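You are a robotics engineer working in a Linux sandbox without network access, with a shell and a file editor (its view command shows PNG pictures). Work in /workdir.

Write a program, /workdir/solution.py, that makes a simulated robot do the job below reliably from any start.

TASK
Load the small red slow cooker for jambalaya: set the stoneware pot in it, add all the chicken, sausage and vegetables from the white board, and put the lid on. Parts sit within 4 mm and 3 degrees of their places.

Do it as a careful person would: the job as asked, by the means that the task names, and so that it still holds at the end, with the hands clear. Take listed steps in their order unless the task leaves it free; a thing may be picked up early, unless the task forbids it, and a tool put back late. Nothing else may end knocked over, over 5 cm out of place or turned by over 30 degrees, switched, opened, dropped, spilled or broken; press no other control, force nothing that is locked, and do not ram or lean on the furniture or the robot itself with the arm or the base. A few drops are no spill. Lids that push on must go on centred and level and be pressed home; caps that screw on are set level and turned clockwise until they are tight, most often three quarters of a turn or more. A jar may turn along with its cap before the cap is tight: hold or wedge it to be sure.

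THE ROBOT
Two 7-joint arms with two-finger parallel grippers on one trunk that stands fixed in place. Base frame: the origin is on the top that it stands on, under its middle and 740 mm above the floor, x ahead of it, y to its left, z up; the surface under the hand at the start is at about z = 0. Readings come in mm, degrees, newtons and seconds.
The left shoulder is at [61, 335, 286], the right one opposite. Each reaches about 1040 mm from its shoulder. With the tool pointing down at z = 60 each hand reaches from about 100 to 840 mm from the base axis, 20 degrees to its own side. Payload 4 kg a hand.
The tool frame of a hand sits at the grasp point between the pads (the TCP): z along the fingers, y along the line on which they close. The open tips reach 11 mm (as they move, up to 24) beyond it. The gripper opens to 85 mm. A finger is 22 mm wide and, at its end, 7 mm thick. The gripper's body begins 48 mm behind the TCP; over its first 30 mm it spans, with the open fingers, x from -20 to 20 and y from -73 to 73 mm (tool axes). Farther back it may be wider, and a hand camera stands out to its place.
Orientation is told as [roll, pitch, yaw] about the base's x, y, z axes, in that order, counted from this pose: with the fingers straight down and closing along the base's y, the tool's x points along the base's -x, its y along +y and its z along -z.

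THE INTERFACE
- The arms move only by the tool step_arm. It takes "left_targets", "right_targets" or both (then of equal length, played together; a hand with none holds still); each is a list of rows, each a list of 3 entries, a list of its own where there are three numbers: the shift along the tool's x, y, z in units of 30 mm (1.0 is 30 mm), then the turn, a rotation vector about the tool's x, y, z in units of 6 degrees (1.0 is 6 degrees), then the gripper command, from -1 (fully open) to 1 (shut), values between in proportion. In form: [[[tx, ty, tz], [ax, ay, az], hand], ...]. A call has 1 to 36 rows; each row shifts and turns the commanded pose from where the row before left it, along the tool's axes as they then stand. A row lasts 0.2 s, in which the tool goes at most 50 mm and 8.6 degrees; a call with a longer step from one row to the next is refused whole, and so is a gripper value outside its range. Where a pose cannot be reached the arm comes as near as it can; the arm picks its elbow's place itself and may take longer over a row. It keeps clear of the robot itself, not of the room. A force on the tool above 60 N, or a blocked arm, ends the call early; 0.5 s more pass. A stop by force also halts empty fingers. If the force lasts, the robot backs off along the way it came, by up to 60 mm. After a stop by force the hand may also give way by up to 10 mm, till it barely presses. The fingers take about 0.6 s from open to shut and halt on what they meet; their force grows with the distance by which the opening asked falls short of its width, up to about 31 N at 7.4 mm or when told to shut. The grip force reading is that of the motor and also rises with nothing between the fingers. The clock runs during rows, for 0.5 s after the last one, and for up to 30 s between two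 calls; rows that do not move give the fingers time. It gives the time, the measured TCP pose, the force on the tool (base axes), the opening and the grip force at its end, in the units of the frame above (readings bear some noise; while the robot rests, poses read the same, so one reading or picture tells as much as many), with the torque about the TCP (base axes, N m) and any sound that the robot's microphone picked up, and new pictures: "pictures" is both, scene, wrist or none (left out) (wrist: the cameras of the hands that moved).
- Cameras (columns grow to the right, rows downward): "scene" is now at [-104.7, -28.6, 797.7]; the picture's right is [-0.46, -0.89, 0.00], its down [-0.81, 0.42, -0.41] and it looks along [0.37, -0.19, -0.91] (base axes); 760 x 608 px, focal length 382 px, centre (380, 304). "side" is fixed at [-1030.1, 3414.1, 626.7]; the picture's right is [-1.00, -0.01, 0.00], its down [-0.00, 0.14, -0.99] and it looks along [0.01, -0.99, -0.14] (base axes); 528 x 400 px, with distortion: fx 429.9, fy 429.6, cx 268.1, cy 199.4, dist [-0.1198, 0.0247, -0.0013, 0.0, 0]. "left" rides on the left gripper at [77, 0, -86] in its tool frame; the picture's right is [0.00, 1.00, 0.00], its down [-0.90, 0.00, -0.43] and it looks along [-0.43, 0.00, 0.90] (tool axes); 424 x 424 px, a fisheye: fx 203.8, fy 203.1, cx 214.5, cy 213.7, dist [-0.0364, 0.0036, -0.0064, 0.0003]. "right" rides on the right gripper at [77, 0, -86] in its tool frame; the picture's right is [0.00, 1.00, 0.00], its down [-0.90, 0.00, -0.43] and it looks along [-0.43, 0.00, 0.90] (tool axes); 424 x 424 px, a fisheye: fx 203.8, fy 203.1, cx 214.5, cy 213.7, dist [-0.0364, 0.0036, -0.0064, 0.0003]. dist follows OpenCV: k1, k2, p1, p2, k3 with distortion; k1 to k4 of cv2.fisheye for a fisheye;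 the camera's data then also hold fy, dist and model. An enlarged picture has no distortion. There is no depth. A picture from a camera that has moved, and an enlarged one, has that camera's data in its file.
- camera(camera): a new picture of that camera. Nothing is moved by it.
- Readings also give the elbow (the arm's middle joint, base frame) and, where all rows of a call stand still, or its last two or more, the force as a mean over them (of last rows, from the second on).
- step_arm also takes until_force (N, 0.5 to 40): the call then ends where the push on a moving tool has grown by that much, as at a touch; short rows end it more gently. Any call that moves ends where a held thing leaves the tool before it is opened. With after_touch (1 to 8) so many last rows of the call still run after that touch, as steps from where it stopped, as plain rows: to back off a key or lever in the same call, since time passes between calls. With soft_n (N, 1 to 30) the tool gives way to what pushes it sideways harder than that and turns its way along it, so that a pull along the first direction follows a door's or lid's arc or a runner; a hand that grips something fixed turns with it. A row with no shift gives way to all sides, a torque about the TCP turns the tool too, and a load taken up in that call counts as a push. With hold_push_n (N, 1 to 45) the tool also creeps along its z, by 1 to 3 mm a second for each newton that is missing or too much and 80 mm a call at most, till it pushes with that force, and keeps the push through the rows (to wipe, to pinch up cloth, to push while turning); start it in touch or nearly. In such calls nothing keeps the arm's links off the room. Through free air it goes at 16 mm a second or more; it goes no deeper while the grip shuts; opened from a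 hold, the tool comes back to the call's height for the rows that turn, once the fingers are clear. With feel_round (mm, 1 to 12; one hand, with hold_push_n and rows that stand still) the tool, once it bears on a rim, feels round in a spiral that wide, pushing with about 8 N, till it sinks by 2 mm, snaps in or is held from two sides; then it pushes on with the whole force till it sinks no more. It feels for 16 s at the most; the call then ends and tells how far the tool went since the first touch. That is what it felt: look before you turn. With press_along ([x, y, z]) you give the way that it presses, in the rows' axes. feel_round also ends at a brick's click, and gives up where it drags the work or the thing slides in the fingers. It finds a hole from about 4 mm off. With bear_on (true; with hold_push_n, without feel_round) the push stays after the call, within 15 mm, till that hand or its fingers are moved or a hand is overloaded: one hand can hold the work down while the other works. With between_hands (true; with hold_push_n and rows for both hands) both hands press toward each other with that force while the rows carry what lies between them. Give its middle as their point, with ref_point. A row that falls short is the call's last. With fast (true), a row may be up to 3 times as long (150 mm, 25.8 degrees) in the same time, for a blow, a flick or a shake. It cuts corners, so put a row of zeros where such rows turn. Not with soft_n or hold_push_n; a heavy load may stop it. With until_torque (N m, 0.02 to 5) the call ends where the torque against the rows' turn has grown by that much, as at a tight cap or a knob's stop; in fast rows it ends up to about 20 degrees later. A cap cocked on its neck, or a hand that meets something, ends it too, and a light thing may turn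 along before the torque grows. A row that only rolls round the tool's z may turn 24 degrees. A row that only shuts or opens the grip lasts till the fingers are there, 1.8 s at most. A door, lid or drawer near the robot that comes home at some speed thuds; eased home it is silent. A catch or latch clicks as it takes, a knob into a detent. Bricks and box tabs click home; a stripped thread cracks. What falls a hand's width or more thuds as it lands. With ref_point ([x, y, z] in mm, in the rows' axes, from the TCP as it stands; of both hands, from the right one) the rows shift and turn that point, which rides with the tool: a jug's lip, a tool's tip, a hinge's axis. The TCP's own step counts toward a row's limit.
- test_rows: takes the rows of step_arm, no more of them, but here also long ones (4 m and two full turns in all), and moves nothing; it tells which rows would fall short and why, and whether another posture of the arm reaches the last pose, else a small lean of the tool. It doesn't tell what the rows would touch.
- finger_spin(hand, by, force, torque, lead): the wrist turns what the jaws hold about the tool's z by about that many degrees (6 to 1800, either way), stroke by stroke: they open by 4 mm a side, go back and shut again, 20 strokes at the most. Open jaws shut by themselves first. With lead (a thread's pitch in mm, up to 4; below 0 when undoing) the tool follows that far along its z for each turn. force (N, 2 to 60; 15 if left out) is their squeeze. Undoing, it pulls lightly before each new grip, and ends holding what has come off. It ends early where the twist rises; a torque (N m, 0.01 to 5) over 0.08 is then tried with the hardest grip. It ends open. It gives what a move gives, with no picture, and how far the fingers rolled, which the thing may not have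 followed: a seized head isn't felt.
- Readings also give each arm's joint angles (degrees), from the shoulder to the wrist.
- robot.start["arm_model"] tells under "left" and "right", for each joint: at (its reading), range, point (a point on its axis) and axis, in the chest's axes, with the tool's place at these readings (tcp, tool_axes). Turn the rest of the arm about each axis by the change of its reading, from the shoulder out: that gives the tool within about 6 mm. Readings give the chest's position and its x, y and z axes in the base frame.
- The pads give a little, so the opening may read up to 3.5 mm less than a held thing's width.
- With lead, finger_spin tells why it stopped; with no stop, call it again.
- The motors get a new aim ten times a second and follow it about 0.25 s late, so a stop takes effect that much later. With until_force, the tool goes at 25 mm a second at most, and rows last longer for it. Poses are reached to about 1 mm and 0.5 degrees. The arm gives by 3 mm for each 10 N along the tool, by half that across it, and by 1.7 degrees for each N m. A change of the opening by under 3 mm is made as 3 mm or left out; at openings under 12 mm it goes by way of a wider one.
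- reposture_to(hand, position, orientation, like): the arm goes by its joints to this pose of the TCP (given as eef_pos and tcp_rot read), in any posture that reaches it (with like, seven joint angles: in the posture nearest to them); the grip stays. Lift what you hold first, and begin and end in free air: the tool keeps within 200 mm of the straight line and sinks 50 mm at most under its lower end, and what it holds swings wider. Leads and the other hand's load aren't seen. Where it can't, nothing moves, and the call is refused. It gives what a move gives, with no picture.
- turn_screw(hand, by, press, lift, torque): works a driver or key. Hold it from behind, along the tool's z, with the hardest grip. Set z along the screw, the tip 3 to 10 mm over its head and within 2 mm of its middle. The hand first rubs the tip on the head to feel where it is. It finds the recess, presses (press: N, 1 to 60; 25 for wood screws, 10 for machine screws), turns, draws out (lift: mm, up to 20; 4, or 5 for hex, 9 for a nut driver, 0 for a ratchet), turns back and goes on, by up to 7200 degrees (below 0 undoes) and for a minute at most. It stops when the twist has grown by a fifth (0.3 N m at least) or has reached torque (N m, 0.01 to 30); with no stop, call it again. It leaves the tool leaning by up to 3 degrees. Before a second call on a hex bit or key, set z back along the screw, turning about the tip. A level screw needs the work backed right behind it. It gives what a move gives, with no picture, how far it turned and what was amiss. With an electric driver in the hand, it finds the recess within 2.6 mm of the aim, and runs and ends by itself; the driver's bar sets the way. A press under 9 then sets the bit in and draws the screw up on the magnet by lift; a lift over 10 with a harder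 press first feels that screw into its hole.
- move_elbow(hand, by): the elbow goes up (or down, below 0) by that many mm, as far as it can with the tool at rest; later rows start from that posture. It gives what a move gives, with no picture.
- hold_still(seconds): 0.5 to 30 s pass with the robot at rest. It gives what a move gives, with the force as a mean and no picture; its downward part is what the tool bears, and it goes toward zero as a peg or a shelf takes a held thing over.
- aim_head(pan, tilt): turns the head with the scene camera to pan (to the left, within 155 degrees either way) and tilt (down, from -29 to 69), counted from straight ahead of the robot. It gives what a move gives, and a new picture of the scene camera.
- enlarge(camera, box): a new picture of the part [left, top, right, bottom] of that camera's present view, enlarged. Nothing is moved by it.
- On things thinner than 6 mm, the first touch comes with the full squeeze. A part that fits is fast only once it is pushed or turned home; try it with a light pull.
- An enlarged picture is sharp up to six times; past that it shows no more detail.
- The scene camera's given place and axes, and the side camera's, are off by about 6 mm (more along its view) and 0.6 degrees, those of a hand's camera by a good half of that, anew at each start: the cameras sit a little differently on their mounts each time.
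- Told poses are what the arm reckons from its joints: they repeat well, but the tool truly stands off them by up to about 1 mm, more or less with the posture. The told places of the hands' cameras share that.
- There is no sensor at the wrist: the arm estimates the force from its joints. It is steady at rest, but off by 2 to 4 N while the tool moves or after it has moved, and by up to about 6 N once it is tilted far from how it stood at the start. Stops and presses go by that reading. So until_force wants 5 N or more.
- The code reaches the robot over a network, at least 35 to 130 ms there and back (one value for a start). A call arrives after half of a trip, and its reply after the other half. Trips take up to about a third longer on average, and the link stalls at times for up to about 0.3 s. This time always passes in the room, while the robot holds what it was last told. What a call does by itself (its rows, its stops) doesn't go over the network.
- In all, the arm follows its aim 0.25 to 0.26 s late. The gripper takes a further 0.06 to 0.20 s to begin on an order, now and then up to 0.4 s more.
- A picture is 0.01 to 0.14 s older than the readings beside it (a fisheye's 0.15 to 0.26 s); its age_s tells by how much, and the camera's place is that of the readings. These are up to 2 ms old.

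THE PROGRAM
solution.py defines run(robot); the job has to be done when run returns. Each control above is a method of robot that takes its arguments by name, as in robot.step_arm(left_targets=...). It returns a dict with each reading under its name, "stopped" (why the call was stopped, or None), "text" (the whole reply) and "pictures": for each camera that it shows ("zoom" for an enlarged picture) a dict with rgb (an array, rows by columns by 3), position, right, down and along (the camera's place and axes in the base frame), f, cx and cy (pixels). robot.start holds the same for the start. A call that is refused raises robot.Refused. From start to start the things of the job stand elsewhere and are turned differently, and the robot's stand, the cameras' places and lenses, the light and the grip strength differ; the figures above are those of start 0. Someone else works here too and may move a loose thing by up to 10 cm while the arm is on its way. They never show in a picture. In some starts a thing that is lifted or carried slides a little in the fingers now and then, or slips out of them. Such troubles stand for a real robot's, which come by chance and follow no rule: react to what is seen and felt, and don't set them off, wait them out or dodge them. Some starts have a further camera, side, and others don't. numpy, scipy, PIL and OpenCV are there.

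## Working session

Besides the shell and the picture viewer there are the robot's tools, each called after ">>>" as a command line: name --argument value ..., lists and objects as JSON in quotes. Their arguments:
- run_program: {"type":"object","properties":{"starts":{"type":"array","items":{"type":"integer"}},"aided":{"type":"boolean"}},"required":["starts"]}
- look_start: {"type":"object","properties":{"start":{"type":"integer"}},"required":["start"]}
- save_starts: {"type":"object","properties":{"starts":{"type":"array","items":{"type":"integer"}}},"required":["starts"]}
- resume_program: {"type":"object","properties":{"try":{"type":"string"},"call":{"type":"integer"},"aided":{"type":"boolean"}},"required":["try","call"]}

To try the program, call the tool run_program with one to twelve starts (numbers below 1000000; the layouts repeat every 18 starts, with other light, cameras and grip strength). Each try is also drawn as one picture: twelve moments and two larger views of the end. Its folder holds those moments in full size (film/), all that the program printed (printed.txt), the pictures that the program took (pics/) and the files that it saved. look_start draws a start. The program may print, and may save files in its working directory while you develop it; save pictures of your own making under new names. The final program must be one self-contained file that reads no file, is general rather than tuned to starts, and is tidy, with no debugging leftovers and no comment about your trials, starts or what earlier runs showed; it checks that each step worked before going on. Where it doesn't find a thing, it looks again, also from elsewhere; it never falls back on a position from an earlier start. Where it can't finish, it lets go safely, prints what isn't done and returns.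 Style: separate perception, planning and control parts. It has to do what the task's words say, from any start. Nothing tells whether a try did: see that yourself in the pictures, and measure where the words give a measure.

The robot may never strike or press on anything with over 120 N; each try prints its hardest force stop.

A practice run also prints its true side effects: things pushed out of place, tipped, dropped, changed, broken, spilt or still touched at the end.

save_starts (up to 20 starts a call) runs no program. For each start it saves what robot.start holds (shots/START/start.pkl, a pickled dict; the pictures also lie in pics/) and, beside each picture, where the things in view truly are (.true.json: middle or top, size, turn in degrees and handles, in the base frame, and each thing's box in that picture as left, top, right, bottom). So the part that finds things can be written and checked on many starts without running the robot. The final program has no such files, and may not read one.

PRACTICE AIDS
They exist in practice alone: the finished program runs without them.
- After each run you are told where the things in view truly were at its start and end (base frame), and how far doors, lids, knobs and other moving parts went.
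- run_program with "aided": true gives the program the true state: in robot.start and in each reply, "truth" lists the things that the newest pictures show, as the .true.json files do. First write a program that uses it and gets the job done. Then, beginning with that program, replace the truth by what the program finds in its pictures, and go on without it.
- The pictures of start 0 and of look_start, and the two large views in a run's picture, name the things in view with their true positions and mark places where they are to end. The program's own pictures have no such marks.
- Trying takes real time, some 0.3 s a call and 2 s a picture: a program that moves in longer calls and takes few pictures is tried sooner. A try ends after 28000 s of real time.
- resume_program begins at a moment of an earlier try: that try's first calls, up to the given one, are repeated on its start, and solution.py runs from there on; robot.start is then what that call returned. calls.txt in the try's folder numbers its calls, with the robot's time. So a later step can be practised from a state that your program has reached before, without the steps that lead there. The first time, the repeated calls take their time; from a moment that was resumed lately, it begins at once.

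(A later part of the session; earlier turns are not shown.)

```bash
cd /workdir && grep -B7 "don't get down" runs/015_start16/log.txt | grep -v "pic call\|^--" | sed 's/stopped in row/row/; s/(.* hand): the force.*muc*//' | cut -c1-150 | head -36; grep -A7 "don't get down" runs/015_start16/log.txt | tail -7 | cut -c1-150;  grep -B8 -A2 "rim is not gripped" runs/020_start6/log.txt | cut -c1-170
```

```text
piece celery [232.9  78.   15. ] right tries 0 t 382.4
  grasp [234.3  77.7  15. ] slant 1 score 8.3 width 35 tcp [234.1  77.7  34.4] lean 0
  piece [234.3  77.7  15. ] None TRUE celery piece err [ 0.3 -0.3] z [8.0, 26.0] yaw -2.0 tilt 0
  feel 13.8 row 8  [-0.4  1.6  0.9]
  feel 13.7 row 3  [-0.3  0.4 -0.3]
FAILED piece the fingers don't get down beside the piece
piece celery [234.3  77.7  15. ] right tries 1 t 399.8
  grasp [234.1  77.9  15. ] slant 1 score 7.2 width 35 tcp [234.3  77.9  34.4] lean 0
  piece [234.1  77.9  15. ] None TRUE celery piece err [ 0.1 -0.1] z [8.0, 26.0] yaw -2.0 tilt 0
  feel 13.7 row 7  [-0.8  1.4  0. ]
  feel 13.6 row 3  [0.6 0.1 0.3]
FAILED piece the fingers don't get down beside the piece
piece celery [234.1  77.9  15. ] right tries 2 t 419.2
  grasp [233.5  77.4  15. ] slant 1 score 10.4 width 34 tcp [233.4  77.4  34.4] lean 0
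  piece [233.5  77.4  15. ] None TRUE celery piece err [-0.5 -0.6] z [8.0, 26.0] yaw -2.0 tilt 0
  feel 13.2 row 8  [ 0.3 -1.6  0.8]
  feel 13.2 row 3  [ 0.6 -0.6  1.3]
FAILED piece the fingers don't get down beside the piece
piece celery [233.5  77.4  15. ] right tries 3 t 436.6
  grasp [233.3  77.9  15. ] slant 0 score 8.0 width 34 tcp [232.9  77.9  34.4] lean 0
  piece [233.3  77.9  15. ] None TRUE celery piece err [-0.7 -0.1] z [8.0, 26.0] yaw -2.0 tilt 0
  feel 13.4 row 7  [ 0.  -0.1  0.3]
  feel 13.4 row 3  [-0.1 -0.8 -0.3]
FAILED piece the fingers don't get down beside the piece
  calib 2 [0.99, -1.94, -0.62, 0.17, 0.09, 0.04, 235.97, -100.12] [0.28, 0.26]
piece celery [233.3  77.9  15. ] left tries 4 t 471.8
  grasp [233.1  77.9  15. ] slant 0 score 9.0 width 35 tcp [233.2  77.9  34.4] lean 0
  piece [233.1  77.9  15. ] None TRUE celery piece err [-0.9 -0.1] z [8.0, 26.0] yaw -2.0 tilt 0
  feel 13.6 row 7 h [-0.3 -1.   2.7]
  feel 13.4 row 3 h [ 1.2 -0.8  1.6]
FAILED piece the fingers don't get down beside the piece
piece celery [233.1  77.9  15. ] left tries 5 t 487.5
    [pic call 298 ['left'] ]
  begin path 0 score 1.7 None l 513.3 [258.6, 110.2, 113.3] [0.3, 24.0, 52.3] err [1.2 0.4] F [0.6, -0.1, 1.4] M [0.11, 0.16, 0.25] w 50.3 q [ 21  22 
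  grasp [234.1  78.9  15. ] slant 1 score 1.7 width 39 tcp [237.3  83.1  36.8] lean 24
  piece [234.1  78.9  15. ] None TRUE celery piece err [0.1 0.9] z [8.0, 26.0] yaw -2.0 tilt 0
  feel 0.0 None [ 0.3 -2.2  1.1]
   pinch 41.0 41.3 0.9
  cooker [ 298.7 -240.3   -0. ] 90.0 TRUE small red slow cooker err [ 0.7 -0.3] z [0.0, 118.0] yaw -90.0 tilt 0 yawerr 0.0
  pot circle (0.86, array([ 263.9, -521.1,   92.5]), 108.2)
  yaw 12.0 [-0.4 -0.6]
  pot [ 263.9 -521.1    0. ] 11.5 TRUE black stoneware pot err [ 0.9 -1.1] z [0.0, 96.0] yaw 11.0 tilt 0 yawerr 0.5
pot plan 12.4 aside -30
  stands (0.11, array([-1.6,  1.3, 92.5]), 106.1)
  feel 26.7 stopped in row 15 (right hand): the force on the tool changed by as mu [-1.2 -1.2  2.1]
  feel 26.4 stopped in row 3 (right hand): the force on the tool changed by as muc [-0.6 -0.3  0.7]
FAILED put_in the pot's rim is not gripped
SURVEY t 145.2 (695.0, -700.0) leaf [array([495.,  25., 495., 445.]), array([ 480., -659.,  510., -241.])] ('cooker', array([ 298.7, -240.3,   -0. ])) ('pot', array([ 344
    11 celery(228,-56) celery(98,190) chicken(165,106) chicken(419,164) onion(100,17) pepper(446,97) sausage(8,113) sausage(240,2) sausage(94,-147) tomato(300,-81) tomato
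```

```bash
cd /workdir && ls && wc -l src/* && cat mk.sh && cat src/0_head.py
```

```text
col.py
core.py
dbg.py
exp.py
exp0.py
kin.py
lay.py
lg.sh
lp.py
mk.sh
mont.py
off.py
pic.py
pics
runs
shots
solution.py
src
start0
summ.py
t1.py
t2.py
t3.py
tools.py
v
xlib.py
   94 src/0_head.py
  517 src/1_perception.py
  448 src/2_plan.py
  153 src/3_control.py
  483 src/4_task.py
 1695 total
#!/bin/sh
# mk.sh dev [extra]: with debug lines; mk.sh: the clean program
cd /workdir
if [ "$1" = dev ]; then shift; cat src/[0-4]_*.py dbg.py "$@" > solution.py; else cat src/[0-4]_*.py | grep -v '#D$' > solution.py; fi
python -c "import solution"
"""Loads the small slow cooker: pot in, food in (in the recipe's order), lid on.

Lengths are millimetres and angles degrees, in the robot's base frame.
The file has four parts: perception, planning, control, and the job itself.
"""
import contextlib
import itertools
from dataclasses import dataclass, field

import cv2
import numpy as np
from scipy import ndimage, optimize
from scipy.spatial.transform import Rotation

# What the leaflet puts into the pot, in its order.
RECIPE = {"chicken": 2, "sausage": 3, "onion": 1, "pepper": 1, "celery": 2, "tomato": 2}

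# Shapes of the things.
COOKER_R, COOKER_WELL_R, COOKER_TOP = 114.0, 96.0, 118.0
COOKER_HANDLE_R, COOKER_HANDLE_Z = 134.0, 80.0
POT_R, POT_RECESS_R, POT_INNER_R, POT_BODY_R = 108.0, 99.0, 84.5, 90.5
POT_TOP, POT_LEDGE, POT_FLANGE, POT_FLOOR = 96.0, 88.0, 82.0, 6.0
POT_LUG_R, POT_TAPER = 127.0, 0.095
POT_SEAT = COOKER_TOP - POT_FLANGE
LID_R, LID_DOME, LID_TOP, KNOB_R = 96.0, 28.0, 51.0, 14.0
BOARD_TOP, FOOD_MIDDLE, FOOD_R = 8.0, 15.0, 16.0
LEAFLET_WIDTH, LEAFLET_TOP, LEAFLET_DEPTH = 420.0, 265.0, 140.0

# The robot.
SIDES = ("left", "right")
TOOL_DOWN = np.diag([-1.0, 1.0, -1.0])
CAMERA_AT = np.array([77.0, 0.0, -86.0])
FULL_OPENING = 85.0
SAFE_HEIGHT = 195.0
UP = np.array([0.0, 0.0, 1.0])


class Failure(Exception):
    """A step could not be done."""


def unit(vector):
    vector = np.asarray(vector, float)
    return vector / np.linalg.norm(vector, axis=-1, keepdims=True)


def heading(angle):
    """Level unit vector(s) at an angle from the x axis."""
    a = np.radians(angle)
    return np.stack([np.cos(a), np.sin(a), np.zeros_like(a)], -1)


def bearing(vector):
    return np.degrees(np.arctan2(vector[1], vector[0]))


def wrap(angle, period=360.0):
    return (angle + period / 2) % period - period / 2


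def turn(axis, angle):
    return Rotation.from_rotvec(unit(axis) * angle, degrees=True).as_matrix()


def at_height(place, z):
    return np.array([place[0], place[1], z], float)


def level_distance(a, b):
    return float(np.hypot(a[0] - b[0], a[1] - b[1]))


@dataclass
class Pose:
    p: np.ndarray
    R: np.ndarray

    def shifted(self, by):
        return Pose(self.p + by, self.R)

    def turned(self, about, rotation):
        return Pose(about + rotation @ (self.p - about), rotation @ self.R)

    def gap(self, other):
        """Distance and angle to another pose."""
        angle = Rotation.from_matrix(other.R @ self.R.T).magnitude()
        return np.linalg.norm(other.p - self.p), np.degrees(angle)

    def toward(self, other, share):
        spin = Rotation.from_matrix(other.R @ self.R.T).as_rotvec()
        return Pose(self.p + share * (other.p - self.p),
                    Rotation.from_rotvec(share * spin).as_matrix() @ self.R)
```

```bash
cd /workdir && cat src/2_plan.py
```

```text
# ---------------------------------------------------------------------------
# Planning
# ---------------------------------------------------------------------------

def tip_reach(opening):
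    """How far the finger tips stand beyond the TCP."""
    return 24.0 - 57.0 + np.sqrt(57.0 ** 2 - (opening / 2 - 6.2) ** 2)


def hand_balls(opening):
    """Balls (x, y, z, radius) in the tool frame: the fingers, and the rest of the hand."""
    half, tip = opening / 2, tip_reach(opening)
    fingers = [(x, s * (half + out), tip - back, r)
               for s in (-1, 1) for x in (-6.5, 6.5)
               for out, back, r in ((3.5, 4.5, 4.5), (4, 14, 5), (5, 25, 6), (7, 36, 7.5))]
    body = [(0, s * y, z, r) for s in (-1, 1)
            for y, z, r in ((half + 13, tip - 50, 15), (38 + 0.42 * half, -58, 18), (42, -82, 21))]
    body += [(0, 0, -72, 26), (0, 0, -102, 38), (0, 0, -135, 42), (78, 0, -97, 21), (52, 0, -103, 13)]
    body += [(58, y, -150, 22) for y in (-28, 0, 28)]
    return np.array(fingers, float), np.array(body, float)


def spin_z(angles):
    c, s, o = np.cos(angles), np.sin(angles), np.zeros_like(angles)
    return np.stack([c, -s, o, s, c, o, o, o, o + 1], -1).reshape(-1, 3, 3)


def spin_y(angles):
    c, s, o = np.cos(angles), np.sin(angles), np.zeros_like(angles)
    return np.stack([c, o, s, o, o + 1, o, -s, o, c], -1).reshape(-1, 3, 3)


class Kinematics:
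    """One arm's geometry. All methods work on many postures at once."""

    # Inside these joint ranges the arm follows rows with the least joint motion.
    LOW = np.array([-150.0, -105, -150, 14, -150, -106, -150])
    HIGH = np.array([150.0, 105, 150, 139, 150, 106, 150])
    LINK_R = 46.0

    def __init__(self, start, side):
        model = start["arm_model"][side]
        chest, origin = np.array(start["chest axes"]).T, np.array(start["chest position"])
        self.at = np.array(model["at"])
        self.points = np.array(model["point"]) @ chest.T + origin
        self.axes = unit(np.array(model["axis"]) @ chest.T)
        self.tcp = chest @ np.array(model["tcp"]) + origin
        self.tool = Rotation.from_matrix(chest @ np.array(model["tool_axes"]).T).as_matrix()
        self.skew = np.array([np.cross(np.eye(3), a) for a in self.axes])
        tcp, tool, points, axes = (v[0] for v in self.forward(np.zeros((1, 7))))
        self.shoulder = at_height(points[0], points[1, 2])
        self.upper, self.fore = points[3, 2] - points[1, 2], points[5, 2] - points[3, 2]
        self.hand = tcp[2] - points[5, 2]
        across = unit(axes[1] * [1, 1, 0])
        self.frame = np.stack([np.cross(across, UP), across, UP], 1)
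        self.signs = np.sign([a @ (across if i % 2 else UP) for i, a in enumerate(axes)])
        self.tool_at_zero = self.frame.T @ tool

    def forward(self, q):
        """TCP, tool axes, and a point and the axis of each joint."""
        angle = np.radians(q - self.at)[:, :, None, None]
        spins = np.eye(3) + np.sin(angle) * self.skew + (1 - np.cos(angle)) * (self.skew @ self.skew)
        R, t = np.tile(np.eye(3), (len(q), 1, 1)), np.zeros((len(q), 3))
        points, axes = [], []
        for i in range(7):
            points.append(R @ self.points[i] + t)
            axes.append(R @ self.axes[i])
            R = R @ spins[:, i]
            t = points[-1] - R @ self.points[i]
        return R @ self.tcp + t, R @ self.tool, np.stack(points, 1), np.stack(axes, 1)

    def pose(self, q):
        p, R, _, _ = self.forward(q[None])
        return Pose(p[0], R[0])

    def settle(self, q, p, R, rounds):
        """Least joint motion from q to the poses; also tells which were reached."""
        for _ in range(rounds + 1):
            now, axes_now, points, axes = self.forward(q)
            error = np.concatenate([(p - now) / 1000, np.cross(axes_now, R, axis=1).sum(2) / 2], 1)
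            J = np.concatenate([np.cross(axes, now[:, None] - points) / 1000, axes], 2)
            gain = np.linalg.solve(J.transpose(0, 2, 1) @ J + 1e-5 * np.eye(6), error[..., None])
            q = q + np.clip(np.degrees(J @ gain)[..., 0], -20, 20)
        return q, np.abs(error).max(1) < 2e-3

    def within(self, q):
        return np.all((q >= self.LOW) & (q <= self.HIGH), -1)

    def postures(self, poses, rolls=(-50, -25, 0, 25, 50)):
        """Elbow-up postures for the poses, and for each the index of its pose."""
        index = np.repeat(np.arange(len(poses)), len(rolls))
        p, R = np.array([a.p for a in poses])[index], np.array([a.R for a in poses])[index]
        wrist = (p - self.hand * R[:, :, 2] - self.shoulder) @ self.frame
        bend = ((wrist ** 2).sum(1) - self.upper ** 2 - self.fore ** 2) / (2 * self.upper * self.fore)
        t4 = np.arccos(np.clip(bend, -1, 1)) * self.signs[3]
        t3 = np.radians(np.tile(rolls, len(poses)).astype(float))
        lower = np.stack([np.sin(t4) * np.cos(t3), np.sin(t4) * np.sin(t3), np.cos(t4)], 1) * self.fore
        out = np.hypot(wrist[:, 0], wrist[:, 1]) * self.signs[3]
        skew = np.arcsin(np.clip(lower[:, 1] / out, -1, 1))
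        t1 = np.arctan2(wrist[:, 1] / out, wrist[:, 0] / out) - skew
        t2 = np.arctan2(out * np.cos(skew), wrist[:, 2]) - np.arctan2(lower[:, 0], lower[:, 2] + self.upper)
        forearm = self.frame @ spin_z(t1) @ spin_y(t2) @ spin_z(t3) @ spin_y(t4)
        W = forearm.transpose(0, 2, 1) @ R @ self.tool_at_zero.T
        s = self.signs[5]
        t6 = s * np.arccos(np.clip(W[:, 2, 2], -1, 1))
        t5, t7 = np.arctan2(s * W[:, 1, 2], s * W[:, 0, 2]), np.arctan2(s * W[:, 2, 1], -s * W[:, 2, 0])
        q = wrap(np.degrees(np.stack([t1, t2, t3, t4, t5, t6, t7], 1)) * self.signs)
        q, reached = self.settle(q, p, R, 3)
        good = reached & self.within(q)
        return q[good], index[good]

    def balls(self, q, opening):
        """Balls of the fingers, of the rest of the hand, and of the arm's links."""
        p, R, points, _ = self.forward(q)
        parts = []
        for local in hand_balls(opening):
            centres = p[:, None] + local[:, :3] @ R.transpose(0, 2, 1)
            parts.append(np.concatenate([centres, np.broadcast_to(local[:, 3:], (len(q), len(local), 1))], 2))
        chain = (points[:, 1], points[:, 3], points[:, 5], p - 175 * R[:, :, 2])
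        links = [a + (b - a) * s for a, b, n in zip(chain, chain[1:], (8, 7, 3)) for s in np.arange(1, n + 1) / n]
        radii = np.full((len(q), len(links), 1), self.LINK_R)
        radii[:, (6, 7, 8, 14)] += 12
        return parts + [np.concatenate([np.stack(links, 1), radii], 2)]

    def column(self):
        """Balls of the fixed part, from the table to the shoulder."""
        return np.array([(*self.shoulder[:2], z, 50.0) for z in np.linspace(20, self.shoulder[2], 7)])


def ring_distance(points, centre, inner, outer, top):
    """Distance of points to an upright tube that stands on the table."""
    r = np.hypot(points[..., 0] - centre[0], points[..., 1] - centre[1])
    side = np.maximum(r - outer, inner - r) if inner else r - outer
    above = points[..., 2] - top
    return np.hypot(np.maximum(side, 0), np.maximum(above, 0)) + np.minimum(np.maximum(side, above), 0)


def ball_distance(points, balls):
    flat = points.reshape(-1, 3)
    squares = (flat ** 2).sum(1)[:, None] - 2 * flat @ balls[:, :3].T + (balls[:, :3] ** 2).sum(1)
    return (np.sqrt(np.maximum(squares, 0)) - balls[:, 3]).min(1).reshape(points.shape[:-1])


MAST = np.array([(0, 0, 15, 54), (0, 0, 55, 48)]
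                + [(x, y, 108, 24) for x in range(-100, 70, 20) for y in (-9, 9)]
                + [(-0.2 * z + 20, 0, z, 32) for z in range(130, 700, 35)] + [(-105, 0, 780, 90)], float)


def tab_balls(vessel, angle, radius, aside, z, size):
    """Balls for a pair of parts that stand out of a vessel, at an angle from its handles."""
    yaw = vessel.yaw + angle
    return np.array([(*vessel.centre + r * heading(yaw) + s * heading(yaw + 90) + z * UP, size)
                     for r in (-radius, radius) for s in (-aside, 0, aside)])


class Obstacles:
    """What the arms must keep off, as simple solids: the scene without the thing to be handled, and further balls."""

    def __init__(self, scene, balls=(), without=None):
        (self.back_wall, self.side_wall), self.leaflets = scene.walls, scene.leaflets
        cooker, pot, lid = (None if thing is without else thing for thing in (scene.cooker, scene.pot, scene.lid))
        self.tubes, balls = [], [MAST, *balls]
        if cooker:
            self.tubes += [(cooker.centre, COOKER_WELL_R, COOKER_R, COOKER_TOP)]
            if cooker.yaw is not None:
                balls += [tab_balls(cooker, 0, 120, 20, 70, 15), tab_balls(cooker, 90, 114, 25, 50, 15)]
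        if pot:
            self.tubes += [(pot.centre, POT_INNER_R - 2, POT_R, pot.centre[2] + POT_TOP)]
            if pot.yaw is not None:
                balls += [tab_balls(pot, 0, 116, 16, POT_TOP - 10, 11)]
        if lid:
            self.tubes += [(lid.centre, 0, r, lid.centre[2] + z)
                           for r, z in ((LID_R, 12), (0.7 * LID_R, LID_DOME), (KNOB_R, LID_TOP))]
        self.balls = np.vstack(balls)

    def in_sight(self, eye, place):
        """Whether the line from a place to the eye is clear."""
        return self.distance(np.linspace(place, eye, 40)[:30]).min() > 0

    def in_the_open(self, place):
        """Whether a piece of food could lie at this place."""
        inside = any(level_distance(place, centre) < outer for centre, _, outer, _ in self.tubes)
        return not inside and place[0] > -40 and self.distance(place + [[0, 0, 0], [12, 0, 0]]).min() > 4

    def distance(self, points):
        x, y, z = np.moveaxis(points, -1, 0)
        nearest = np.minimum(self.back_wall - x, y - self.side_wall)
        slant = np.hypot(LEAFLET_TOP, LEAFLET_DEPTH)
        for a, b in self.leaflets:
            along = unit(b - a)
            s = (x - a[0]) * along[0] + (y - a[1]) * along[1]
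            behind = (x - a[0]) * along[1] - (y - a[1]) * along[0]
            face = np.maximum((z * LEAFLET_DEPTH - behind * LEAFLET_TOP) / slant, z - LEAFLET_TOP)
            beside = np.maximum(-s, s - np.linalg.norm(b - a))
            nearest = np.minimum(nearest, np.maximum(face, beside))
        for tube in self.tubes:
            nearest = np.minimum(nearest, ring_distance(points, *tube))
        return np.minimum(nearest, ball_distance(points, self.balls))


@dataclass
class Plan:
    """A chosen route. The hand rises to lead[0], then crosses to lead[1], by the path's postures if there are any."""
    index: int
    lead: list
    path: list
    route: list
    score: float


class Planner:
    """Finds postures and paths for one arm among obstacles."""

    # Room that the links want more than the hand does.
    LINK_MARGIN = 12.0

    def __init__(self, kinematics, obstacles, opening):
        self.kin, self.obstacles, self.opening = kinematics, obstacles, opening

    def room(self, q, fingers=True):
        """Least free space around the arm in each posture."""
        tips, hand, links = self.kin.balls(q, self.opening)
        body = np.concatenate([hand, links + [0, 0, 0, self.LINK_MARGIN]], 1)
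        free = np.minimum(self.obstacles.distance(body[..., :3]), body[..., 2] - 20) - body[..., 3]
        outer = np.concatenate([hand, links[:, -4:]], 1)
        own = ball_distance(outer[..., :3], self.kin.column()) - outer[..., 3] - self.LINK_MARGIN
        folded = np.linalg.norm(hand[:, :, None, :3] - links[:, None, :5, :3], axis=3).min(2) - hand[..., 3]
        least = np.min([free.min(1), own.min(1), folded.min(1) - self.kin.LINK_R - self.LINK_MARGIN], 0)
        if fingers:
            least = np.minimum(least, (self.obstacles.distance(tips[..., :3]) - tips[..., 3]).min(1))
        return least

    def follow(self, q, routes, fingers=True):
        """Foresees how postures follow straight rows through their routes of poses.

        Returns the last postures and the least room on the way (-inf where out of reach).
        """
        least = self.room(q, fingers)
        p, R, _, _ = self.kin.forward(q)
        for poses in zip(*routes):
            shift = np.array([a.p for a in poses]) - p
            spin = Rotation.from_matrix(np.array([a.R for a in poses]) @ R.transpose(0, 2, 1)).as_rotvec()
            steps = int(np.ceil(max(np.linalg.norm(shift, axis=1).max() / 25,
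                                    np.linalg.norm(spin, axis=1).max() / 0.12, 1)))
            part = Rotation.from_rotvec(spin / steps).as_matrix()
            least[np.linalg.norm(spin, axis=1) > np.radians(170)] = -np.inf  # half a turn may go either way
            for _ in range(steps):
                p, R = p + shift / steps, part @ R
                before = q
                q, reached = self.kin.settle(q, p, R, 2)
                sound = reached & self.kin.within(q) & (np.abs(q - before).max(1) < 18)
                least = np.where(sound, np.minimum(least, self.room(q, fingers)), -np.inf)
        return q, least

    def sweep_room(self, a, b, lowest):
        """Least room on the straight joint path from a to b; the TCP has to stay above lowest."""
        q = np.linspace(a, b, int(np.abs(b - a).max() / 2.5) + 2)
        if self.kin.forward(q)[0][:, 2].min() < lowest:
            return -np.inf
        return self.room(q).min()

    def path(self, start, goal, wanted=20.0):
        """Postures that lead from start to goal by straight joint paths, or None."""
        ends = np.array([start, goal])
        needed = min(wanted, self.room(ends).min() - 3)
        lowest = min(self.kin.forward(ends)[0][:, 2].min() - 15, 120)

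        def clear(a, b):
            return bool(self.sweep_room(a, b, lowest) >= needed)

        if clear(start, goal):
            return [goal]
        random = np.random.default_rng(0)
        for spread in (12, 25, 45):
            share = random.uniform(0, 1, (400, 1))
            vias = start + share * (goal - start) + random.normal(0, spread, (400, 7))
            vias = np.clip(vias, self.kin.LOW, self.kin.HIGH)
            vias = vias[(self.room(vias) > needed + 10) & (self.kin.forward(vias)[0][:, 2] > lowest + 30)]
            vias = vias[np.argsort(np.linalg.norm(vias - start, axis=1) + np.linalg.norm(vias - goal, axis=1))][:60]
            firsts, lasts = [], []
            for via in vias:
                first, last = clear(start, via), clear(via, goal)
                if first and last:
                    return [via, goal]
                firsts += [via] * first
                lasts += [via] * last
            for a, b in itertools.product(firsts[:8], lasts[:8]):
                if clear(a, b):
                    return [a, b, goal]
        return None

    def choose(self, now, routes, costs, wanted=15.0, fingers=True, safe=SAFE_HEIGHT):
        """The best of some routes of poses, with the way to its first pose; None if all are blocked."""
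        here = self.kin.pose(now)
        leads = [[here.shifted(UP * max(safe - here.p[2], 0)), first.shifted(UP * max(safe - first.p[2], 0))]
                 for first, *_ in routes]
        q, index = self.kin.postures([lead[1] for lead in leads])
        raised, _ = self.follow(now[None], [leads[0][:1]])
        straight, lead_room = self.follow(np.repeat(raised, len(routes), 0), [lead[1:] for lead in leads])
        direct = np.flatnonzero(lead_room >= min(wanted, self.room(raised)[0] - 1))
        q, index = np.vstack([straight[direct], q]), np.r_[direct, index]
        free = self.room(q) > 3
        q, index, by_rows = q[free], index[free], (np.arange(len(q)) < len(direct))[free]
        if not len(q):
            return None
        _, room = self.follow(q, [routes[i] for i in index], fingers)
        effort = np.abs(q - now).max(1) * np.where(by_rows, 0.02, 0.05) + 3 * ~by_rows + 0.02 * np.abs(q[:, 2])
        score = np.minimum(room, wanted) - effort - np.asarray(costs)[index]
        for j in [j for j in np.argsort(-score) if room[j] > 1][:5]:
            path = [] if by_rows[j] else self.path(raised[0], q[j])
            if path is not None:
                return Plan(index[j], leads[index[j]], path, routes[index[j]], score[j])
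        return None


def pointing_down(yaw):
    return turn(UP, yaw) @ TOOL_DOWN


def camera_pose(eye, R):
    """Tool pose with these axes that puts the hand camera at the eye."""
    return Pose(eye - R @ CAMERA_AT, R)


def look_poses(target, distance, lean, yaws):
    """Tool poses whose camera looks at the target from a distance, along lines that lean so far from upright."""
    tilts = [turn(heading(azimuth), lean) for azimuth in (range(0, 360, 45) if lean else [0])]
    return [camera_pose(target + distance * tilt @ UP, tilt @ pointing_down(yaw)) for tilt in tilts for yaw in yaws]


def backed(pose, distance):
    """The pose drawn back along the fingers."""
    return pose.shifted(-distance * pose.R[:, 2])


def rim_grip(centre, azimuth, flip, lean=25.0):
    """Tool pose that pinches the pot's rim with the outer finger tip far down on the wall, which keeps the pot level."""
    out, s, c = heading(azimuth), np.sin(np.radians(lean)), np.cos(np.radians(lean))
    along, across = -s * out - c * UP, c * out - s * UP
    flange = (POT_R - 0.6) * out + (POT_FLANGE + 0.6) * UP
    width = (flange - POT_INNER_R * out - POT_LEDGE * UP) @ across
    depth = (POT_R - 0.6 - POT_BODY_R) / (s - POT_TAPER * c)
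    tcp = flange + (depth - tip_reach(width)) * along - width / 2 * across
    y = across * flip
    return Pose(centre + tcp, np.stack([np.cross(y, along), y, along], 1))


def pot_release(pose):
    """Lowers the pot from where the outer finger meets the cooker.

    The far side is tilted down onto its seat, the fingers open, and the near side slides down the outer
    finger as that leans back and draws out.
    """
    out = -unit(pose.R[:, 2] * [1, 1, 0])
    side, axis = np.sign(pose.R[:, 1] @ out), np.cross(out, UP)
    tip = backed(pose, -tip_reach(20)).p + 9 * side * pose.R[:, 1]
    tilted = pose.turned(tip, turn(axis, 13.5)).shifted(3 * UP)
    opened = tilted.shifted(2 * UP - 7 * side * tilted.R[:, 1])
    leaned = opened.turned(tip + 5 * UP, turn(axis, -26))
    clear = leaned.shifted(26 * out)
    return [tilted, opened, leaned, clear, backed(clear, 55)]


def pot_routes(pot, cooker):
    """Ways to carry the pot: before the grip, the grip, just lifted, five poses aloft, in the cooker, the release."""
    routes, costs = [], []
    least = wrap(cooker.yaw - pot.yaw, 180)
    twists = (least, least - np.copysign(180, least))
    for aside, lug, flip, twist in itertools.product(range(30, 151, 8), (0, 180), (-1, 1), twists):
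        def held(share, z):
            place = pot.centre + share * (cooker.centre - pot.centre)
            return rim_grip(at_height(place, z), pot.yaw + lug + aside + share * twist, flip)
        grip, lowest = held(0, 0), held(1, POT_SEAT + 44)
        aloft = [held(share, COOKER_TOP + 32) for share in np.linspace(0, 1, 5)]
        routes.append([backed(grip, 90), grip, held(0, 30), *aloft, lowest, *pot_release(lowest)])
        costs.append(0.02 * abs(twist))
    return routes, costs


def lug_routes(pot, cooker):
    """Ways to pinch the seated pot across a lug and slide it toward its place: above, pinch, the slide, above."""
    twist = wrap(cooker.yaw - pot.yaw, 180)
    twist = np.clip(twist + np.clip(0.15 * twist, -0.6, 0.6), -40, 40)  # the fingers give a little
    shift = (cooker.centre - pot.centre) * [1, 1, 0]
    shares = np.linspace(0, 1, int(abs(twist) / 8) + 2)[1:]
    routes = []
    for yaw, flip in itertools.product((pot.yaw, pot.yaw + 180), (-90, 90)):
        middle = pot.centre + (POT_INNER_R + POT_LUG_R) / 2 * heading(yaw) + (POT_TOP + 5) * UP
        pinch = Pose(middle, pointing_down(yaw + flip))
        slide = [pinch.turned(pot.centre, turn(UP, share * twist)).shifted(share * shift) for share in shares]
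        routes.append([backed(pinch, 60), pinch, *slide, backed(slide[-1], 60)])
    return routes, np.zeros(len(routes))


def piece_routes(piece, pitches, rolls):
    """Ways to take a piece of food (before the grip, the grip, lifted, drawn back), with costs and widths."""
    yaws = np.arange(0, 180, 7.5)
    extents = piece.outline @ heading(yaws + 90)[:, :2].T
    widths, middles = np.ptp(extents, axis=0), (extents.max(0) + extents.min(0)) / 2
    unsteady = widths - ndimage.minimum_filter1d(widths, 7, mode="wrap")
    choices = []
    for yaw, width, middle, wobble in zip(yaws, widths, middles, unsteady):
        place = at_height(piece.centre + middle * heading(yaw + 90), BOARD_TOP)
        aside = np.linspace(width / 2 + 4, width / 2 + 20, 9)
        footprint = (place + np.linspace(-14, 14, 9)[:, None, None] * heading(yaw)
                     + np.r_[-aside, aside][:, None] * heading(yaw + 90))
        raised, taken = read_ground(piece.view, footprint)
        ground = BOARD_TOP if raised > 0.06 else 0.0
        choices.append((2 * wobble + 0.3 * width + 0.5 * ground + 60 * taken, yaw, at_height(place, ground), width))
    choices.sort(key=lambda choice: choice[0])
    routes, costs, across = [], [], []
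    for cost, yaw, place, width in choices[:12]:
        for flip, pitch, roll in itertools.product((0, 180), pitches, rolls):
            R = turn(heading(yaw + 90), pitch) @ turn(heading(yaw), roll) @ pointing_down(yaw + flip)
            dip = 11 * abs(R[2, 0]) + (width / 2 + 18) * abs(R[2, 1])
            tips = place + 11 * R[:, 2] * [1, 1, 0] + (2.5 + dip) * UP
            grip = backed(Pose(tips, R), tip_reach(20))
            routes.append([backed(grip, 85), grip, grip.shifted(12 * UP), backed(grip.shifted(12 * UP), 85)])
            costs.append(cost - choices[0][0] + 0.12 * abs(pitch) + 0.4 * abs(roll))
            across.append(width)
    return routes, np.array(costs), across


def drop_routes(pot, contents):
    """Ways to let a piece go just over the pot's floor, or over the food where that is full: above, and in it."""
    spots = [pot.centre + r * heading(a) for r, step in ((50, 20), (25, 60), (0, 360)) for a in range(0, 360, step)]
    free = np.array([np.linalg.norm((contents - spot)[:, :2], axis=1).min(initial=26) for spot in spots])
    routes, costs = [], []
    for i, yaw in itertools.product(np.argsort(-free, kind="stable")[:12], range(0, 360, 30)):
        low = Pose(spots[i] + (POT_FLOOR + 53 - free[i] + tip_reach(20)) * UP, pointing_down(yaw))
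        routes.append([Pose(at_height(low.p, SAFE_HEIGHT), low.R), low])
        costs.append(-0.5 * free[i] - 0.08 * level_distance(spots[i], pot.centre))
    return routes, costs


def lid_routes(lid, pot):
    """Ways to carry the lid by its knob: before the grip, the grip, aloft, over the pot, on the pot."""
    routes, costs = [], []
    to_tcp = (LID_TOP - 15 + tip_reach(2 * KNOB_R)) * UP
    for yaw, twist in itertools.product(range(0, 360, 20), (-60, -30, 0, 30, 60)):
        grip = Pose(lid.centre + to_tcp, pointing_down(yaw))
        seated = Pose(pot.centre + POT_LEDGE * UP + to_tcp, pointing_down(yaw + twist))
        over = seated.shifted(26 * UP)
        routes.append([backed(grip, 85), grip, Pose(at_height(grip.p, over.p[2]), grip.R), over, seated])
        costs.append(0.04 * abs(twist))
    return routes, costs
```

```bash
cd /workdir && cat src/3_control.py
```

```text
# ---------------------------------------------------------------------------
# Control
# ---------------------------------------------------------------------------

class Link:
    """Calls the robot and keeps its latest readings."""

    def __init__(self, robot):
        self.robot, self.latest = robot, robot.start

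    def call(self, control, **arguments):
        reply = getattr(self.robot, control)(**arguments)
        if "left_eef_pos" in reply:
            self.latest = reply
        watch(self,control,reply)  #D
        return reply


class Arm:
    """Moves one arm and its gripper, and keeps track of the commanded pose."""

    MAX_ROWS = 36

    def __init__(self, link, side):
        self.link, self.side = link, side
        self.kin = Kinematics(link.robot.start, side)
        self.camera = Camera()
        self.aim, self.opening = self.pose, FULL_OPENING

    def reading(self, name):
        return np.array(self.link.latest[f"{self.side}_{name}"], float)

    @property
    def pose(self):
        R = Rotation.from_euler("xyz", self.reading("tcp_rot"), degrees=True).as_matrix()
        return Pose(self.reading("eef_pos"), R @ TOOL_DOWN)

    @property
    def q(self):
        return self.reading("joint angles")

    @property
    def width(self):
        return float(self.reading("gripper_width"))

    @property
    def holds(self):
        """Whether the fingers bear on something."""
        return self.width > 8 and self.reading("grasp_force") > 0.7

    def row(self, start, end, opening):
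        spin = Rotation.from_matrix(start.R.T @ end.R).as_rotvec(degrees=True)
        return [(start.R.T @ (end.p - start.p) / 30).tolist(), (spin / 6).tolist(),
                float(np.clip(1 - 2 * opening / FULL_OPENING, -1, 1))]

    def play(self, poses, openings, **options):
        """One row per pose. Returns why the arm stopped early, or None."""
        for first in range(0, len(poses), self.MAX_ROWS):
            part = slice(first, first + self.MAX_ROWS)
            rows = [self.row(*step) for step in zip([self.aim] + poses[part], poses[part], openings[part])]
            reply = self.link.call("step_arm", **{f"{self.side}_targets": rows}, **options)
            self.opening = openings[part][-1]
            trouble = reply["stopped"] or ("out of reach" if "out of reach" in reply["text"] else None)
            self.aim = self.pose if trouble else poses[part][-1]
            if trouble:
                return trouble
        return None

    def move(self, *route, speed=150.0, spin=30.0, opening=None, rest=0, **options):
        """Straight rows through the route's poses, eased in and out (mm and degrees a second)."""
        poses, last = [], self.aim
        for goal in route:
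            distance, angle = last.gap(goal)
            if distance < 0.2 and angle < 0.1 and opening is None:
                continue
            count = int(np.ceil(5 * max(distance / speed, angle / spin, 0.01)))
            steps = np.ones(count) if count < 2 else np.r_[0.5, np.ones(count - 1), 0.5]
            poses += [last.toward(goal, share) for share in np.cumsum(steps) / steps.sum()]
            last = goal
        poses += [last] * rest
        return self.play(poses, [self.opening if opening is None else opening] * len(poses), **options)

    def feel(self, goal, slack=1.0, speed=20.0, force=7.0):
        """Goes to the goal but stops at a touch. A stop short of the slack counts if it recurs. Gives the way left."""
        left = np.inf
        for _ in range(4):
            stopped = self.move(goal, speed=speed, until_force=force)
            before, left = left, self.aim.gap(goal)[0]
            print('  feel',round(left,1),stopped and stopped[:70],self.reading('force'))  #D
            if not stopped or left < slack or before - left < 3:
                break
        return left

    def grip(self, opening, rest=2):
        self.play([self.aim] * rest, [opening] * rest)
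        return self.width

    def pinch(self, width):
        """Closes on a soft thing in small steps, till it is just held.

        The gripper makes no moves under 3 mm, so each step opens a little first.
        """
        for opening in np.arange(width + 5, 13, -1.5):
            self.play([self.aim] * 3, [opening + 4.7, opening, opening])
            if self.reading("grasp_force") > 0.4: print('   pinch',round(opening,1),self.width,self.reading("grasp_force"))  #D
            if self.reading("grasp_force") > 2.5:
                return True
        return False

    def let_go(self, opening, away):
        self.grip(opening, 3)
        self.move(away, speed=90)

    def look(self):
        """A picture of the hand camera, taken at rest."""
        self.link.call("hold_still", seconds=0.5)
        return View(self.link.call("camera", camera=self.side)["pictures"][self.side], self.camera)

    def sync(self):
        """Takes the measured pose for the commanded one; for a hand that bears no load."""
        pose = self.pose
        self.aim = Pose(pose.p, self.aim.R if self.aim.gap(pose)[1] < 1 else pose.R)

    def approach(self, plan, speed=200.0, spin=38.0):
        """Brings the hand to the first pose of a plan. Returns why the arm stopped early, or None."""
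        raised, above = plan.lead
        route = [self.aim.shifted(raised.p - self.kin.pose(self.q).p), above, plan.route[0]]
        if plan.path:
            trouble = self.move(route[0], speed=speed) or self.travel(plan.path)
            if trouble:
                return trouble
            route = route[1:]
        return self.move(*route, speed=speed, spin=spin)

    def travel(self, path):
        """Goes by the joints through the postures. Returns why the arm stopped early, or None."""
        for goal in path:
            start = self.q
            legs = int(np.ceil(np.abs(goal - start).max() / 45 + 1e-6))
            for q in np.linspace(start, goal, legs + 1)[1:]:
                pose = self.kin.pose(q)
                angles = Rotation.from_matrix(pose.R @ TOOL_DOWN).as_euler("xyz", degrees=True)
                try:
                    reply = self.link.call("reposture_to", hand=self.side, position=pose.p.tolist(),
                                           orientation=angles.tolist(), like=q.tolist())
                except self.link.robot.Refused as refusal:
                    return str(refusal)
                self.aim = self.pose if reply["stopped"] else pose
                if reply["stopped"]:
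                    return reply["stopped"]
        return None
```

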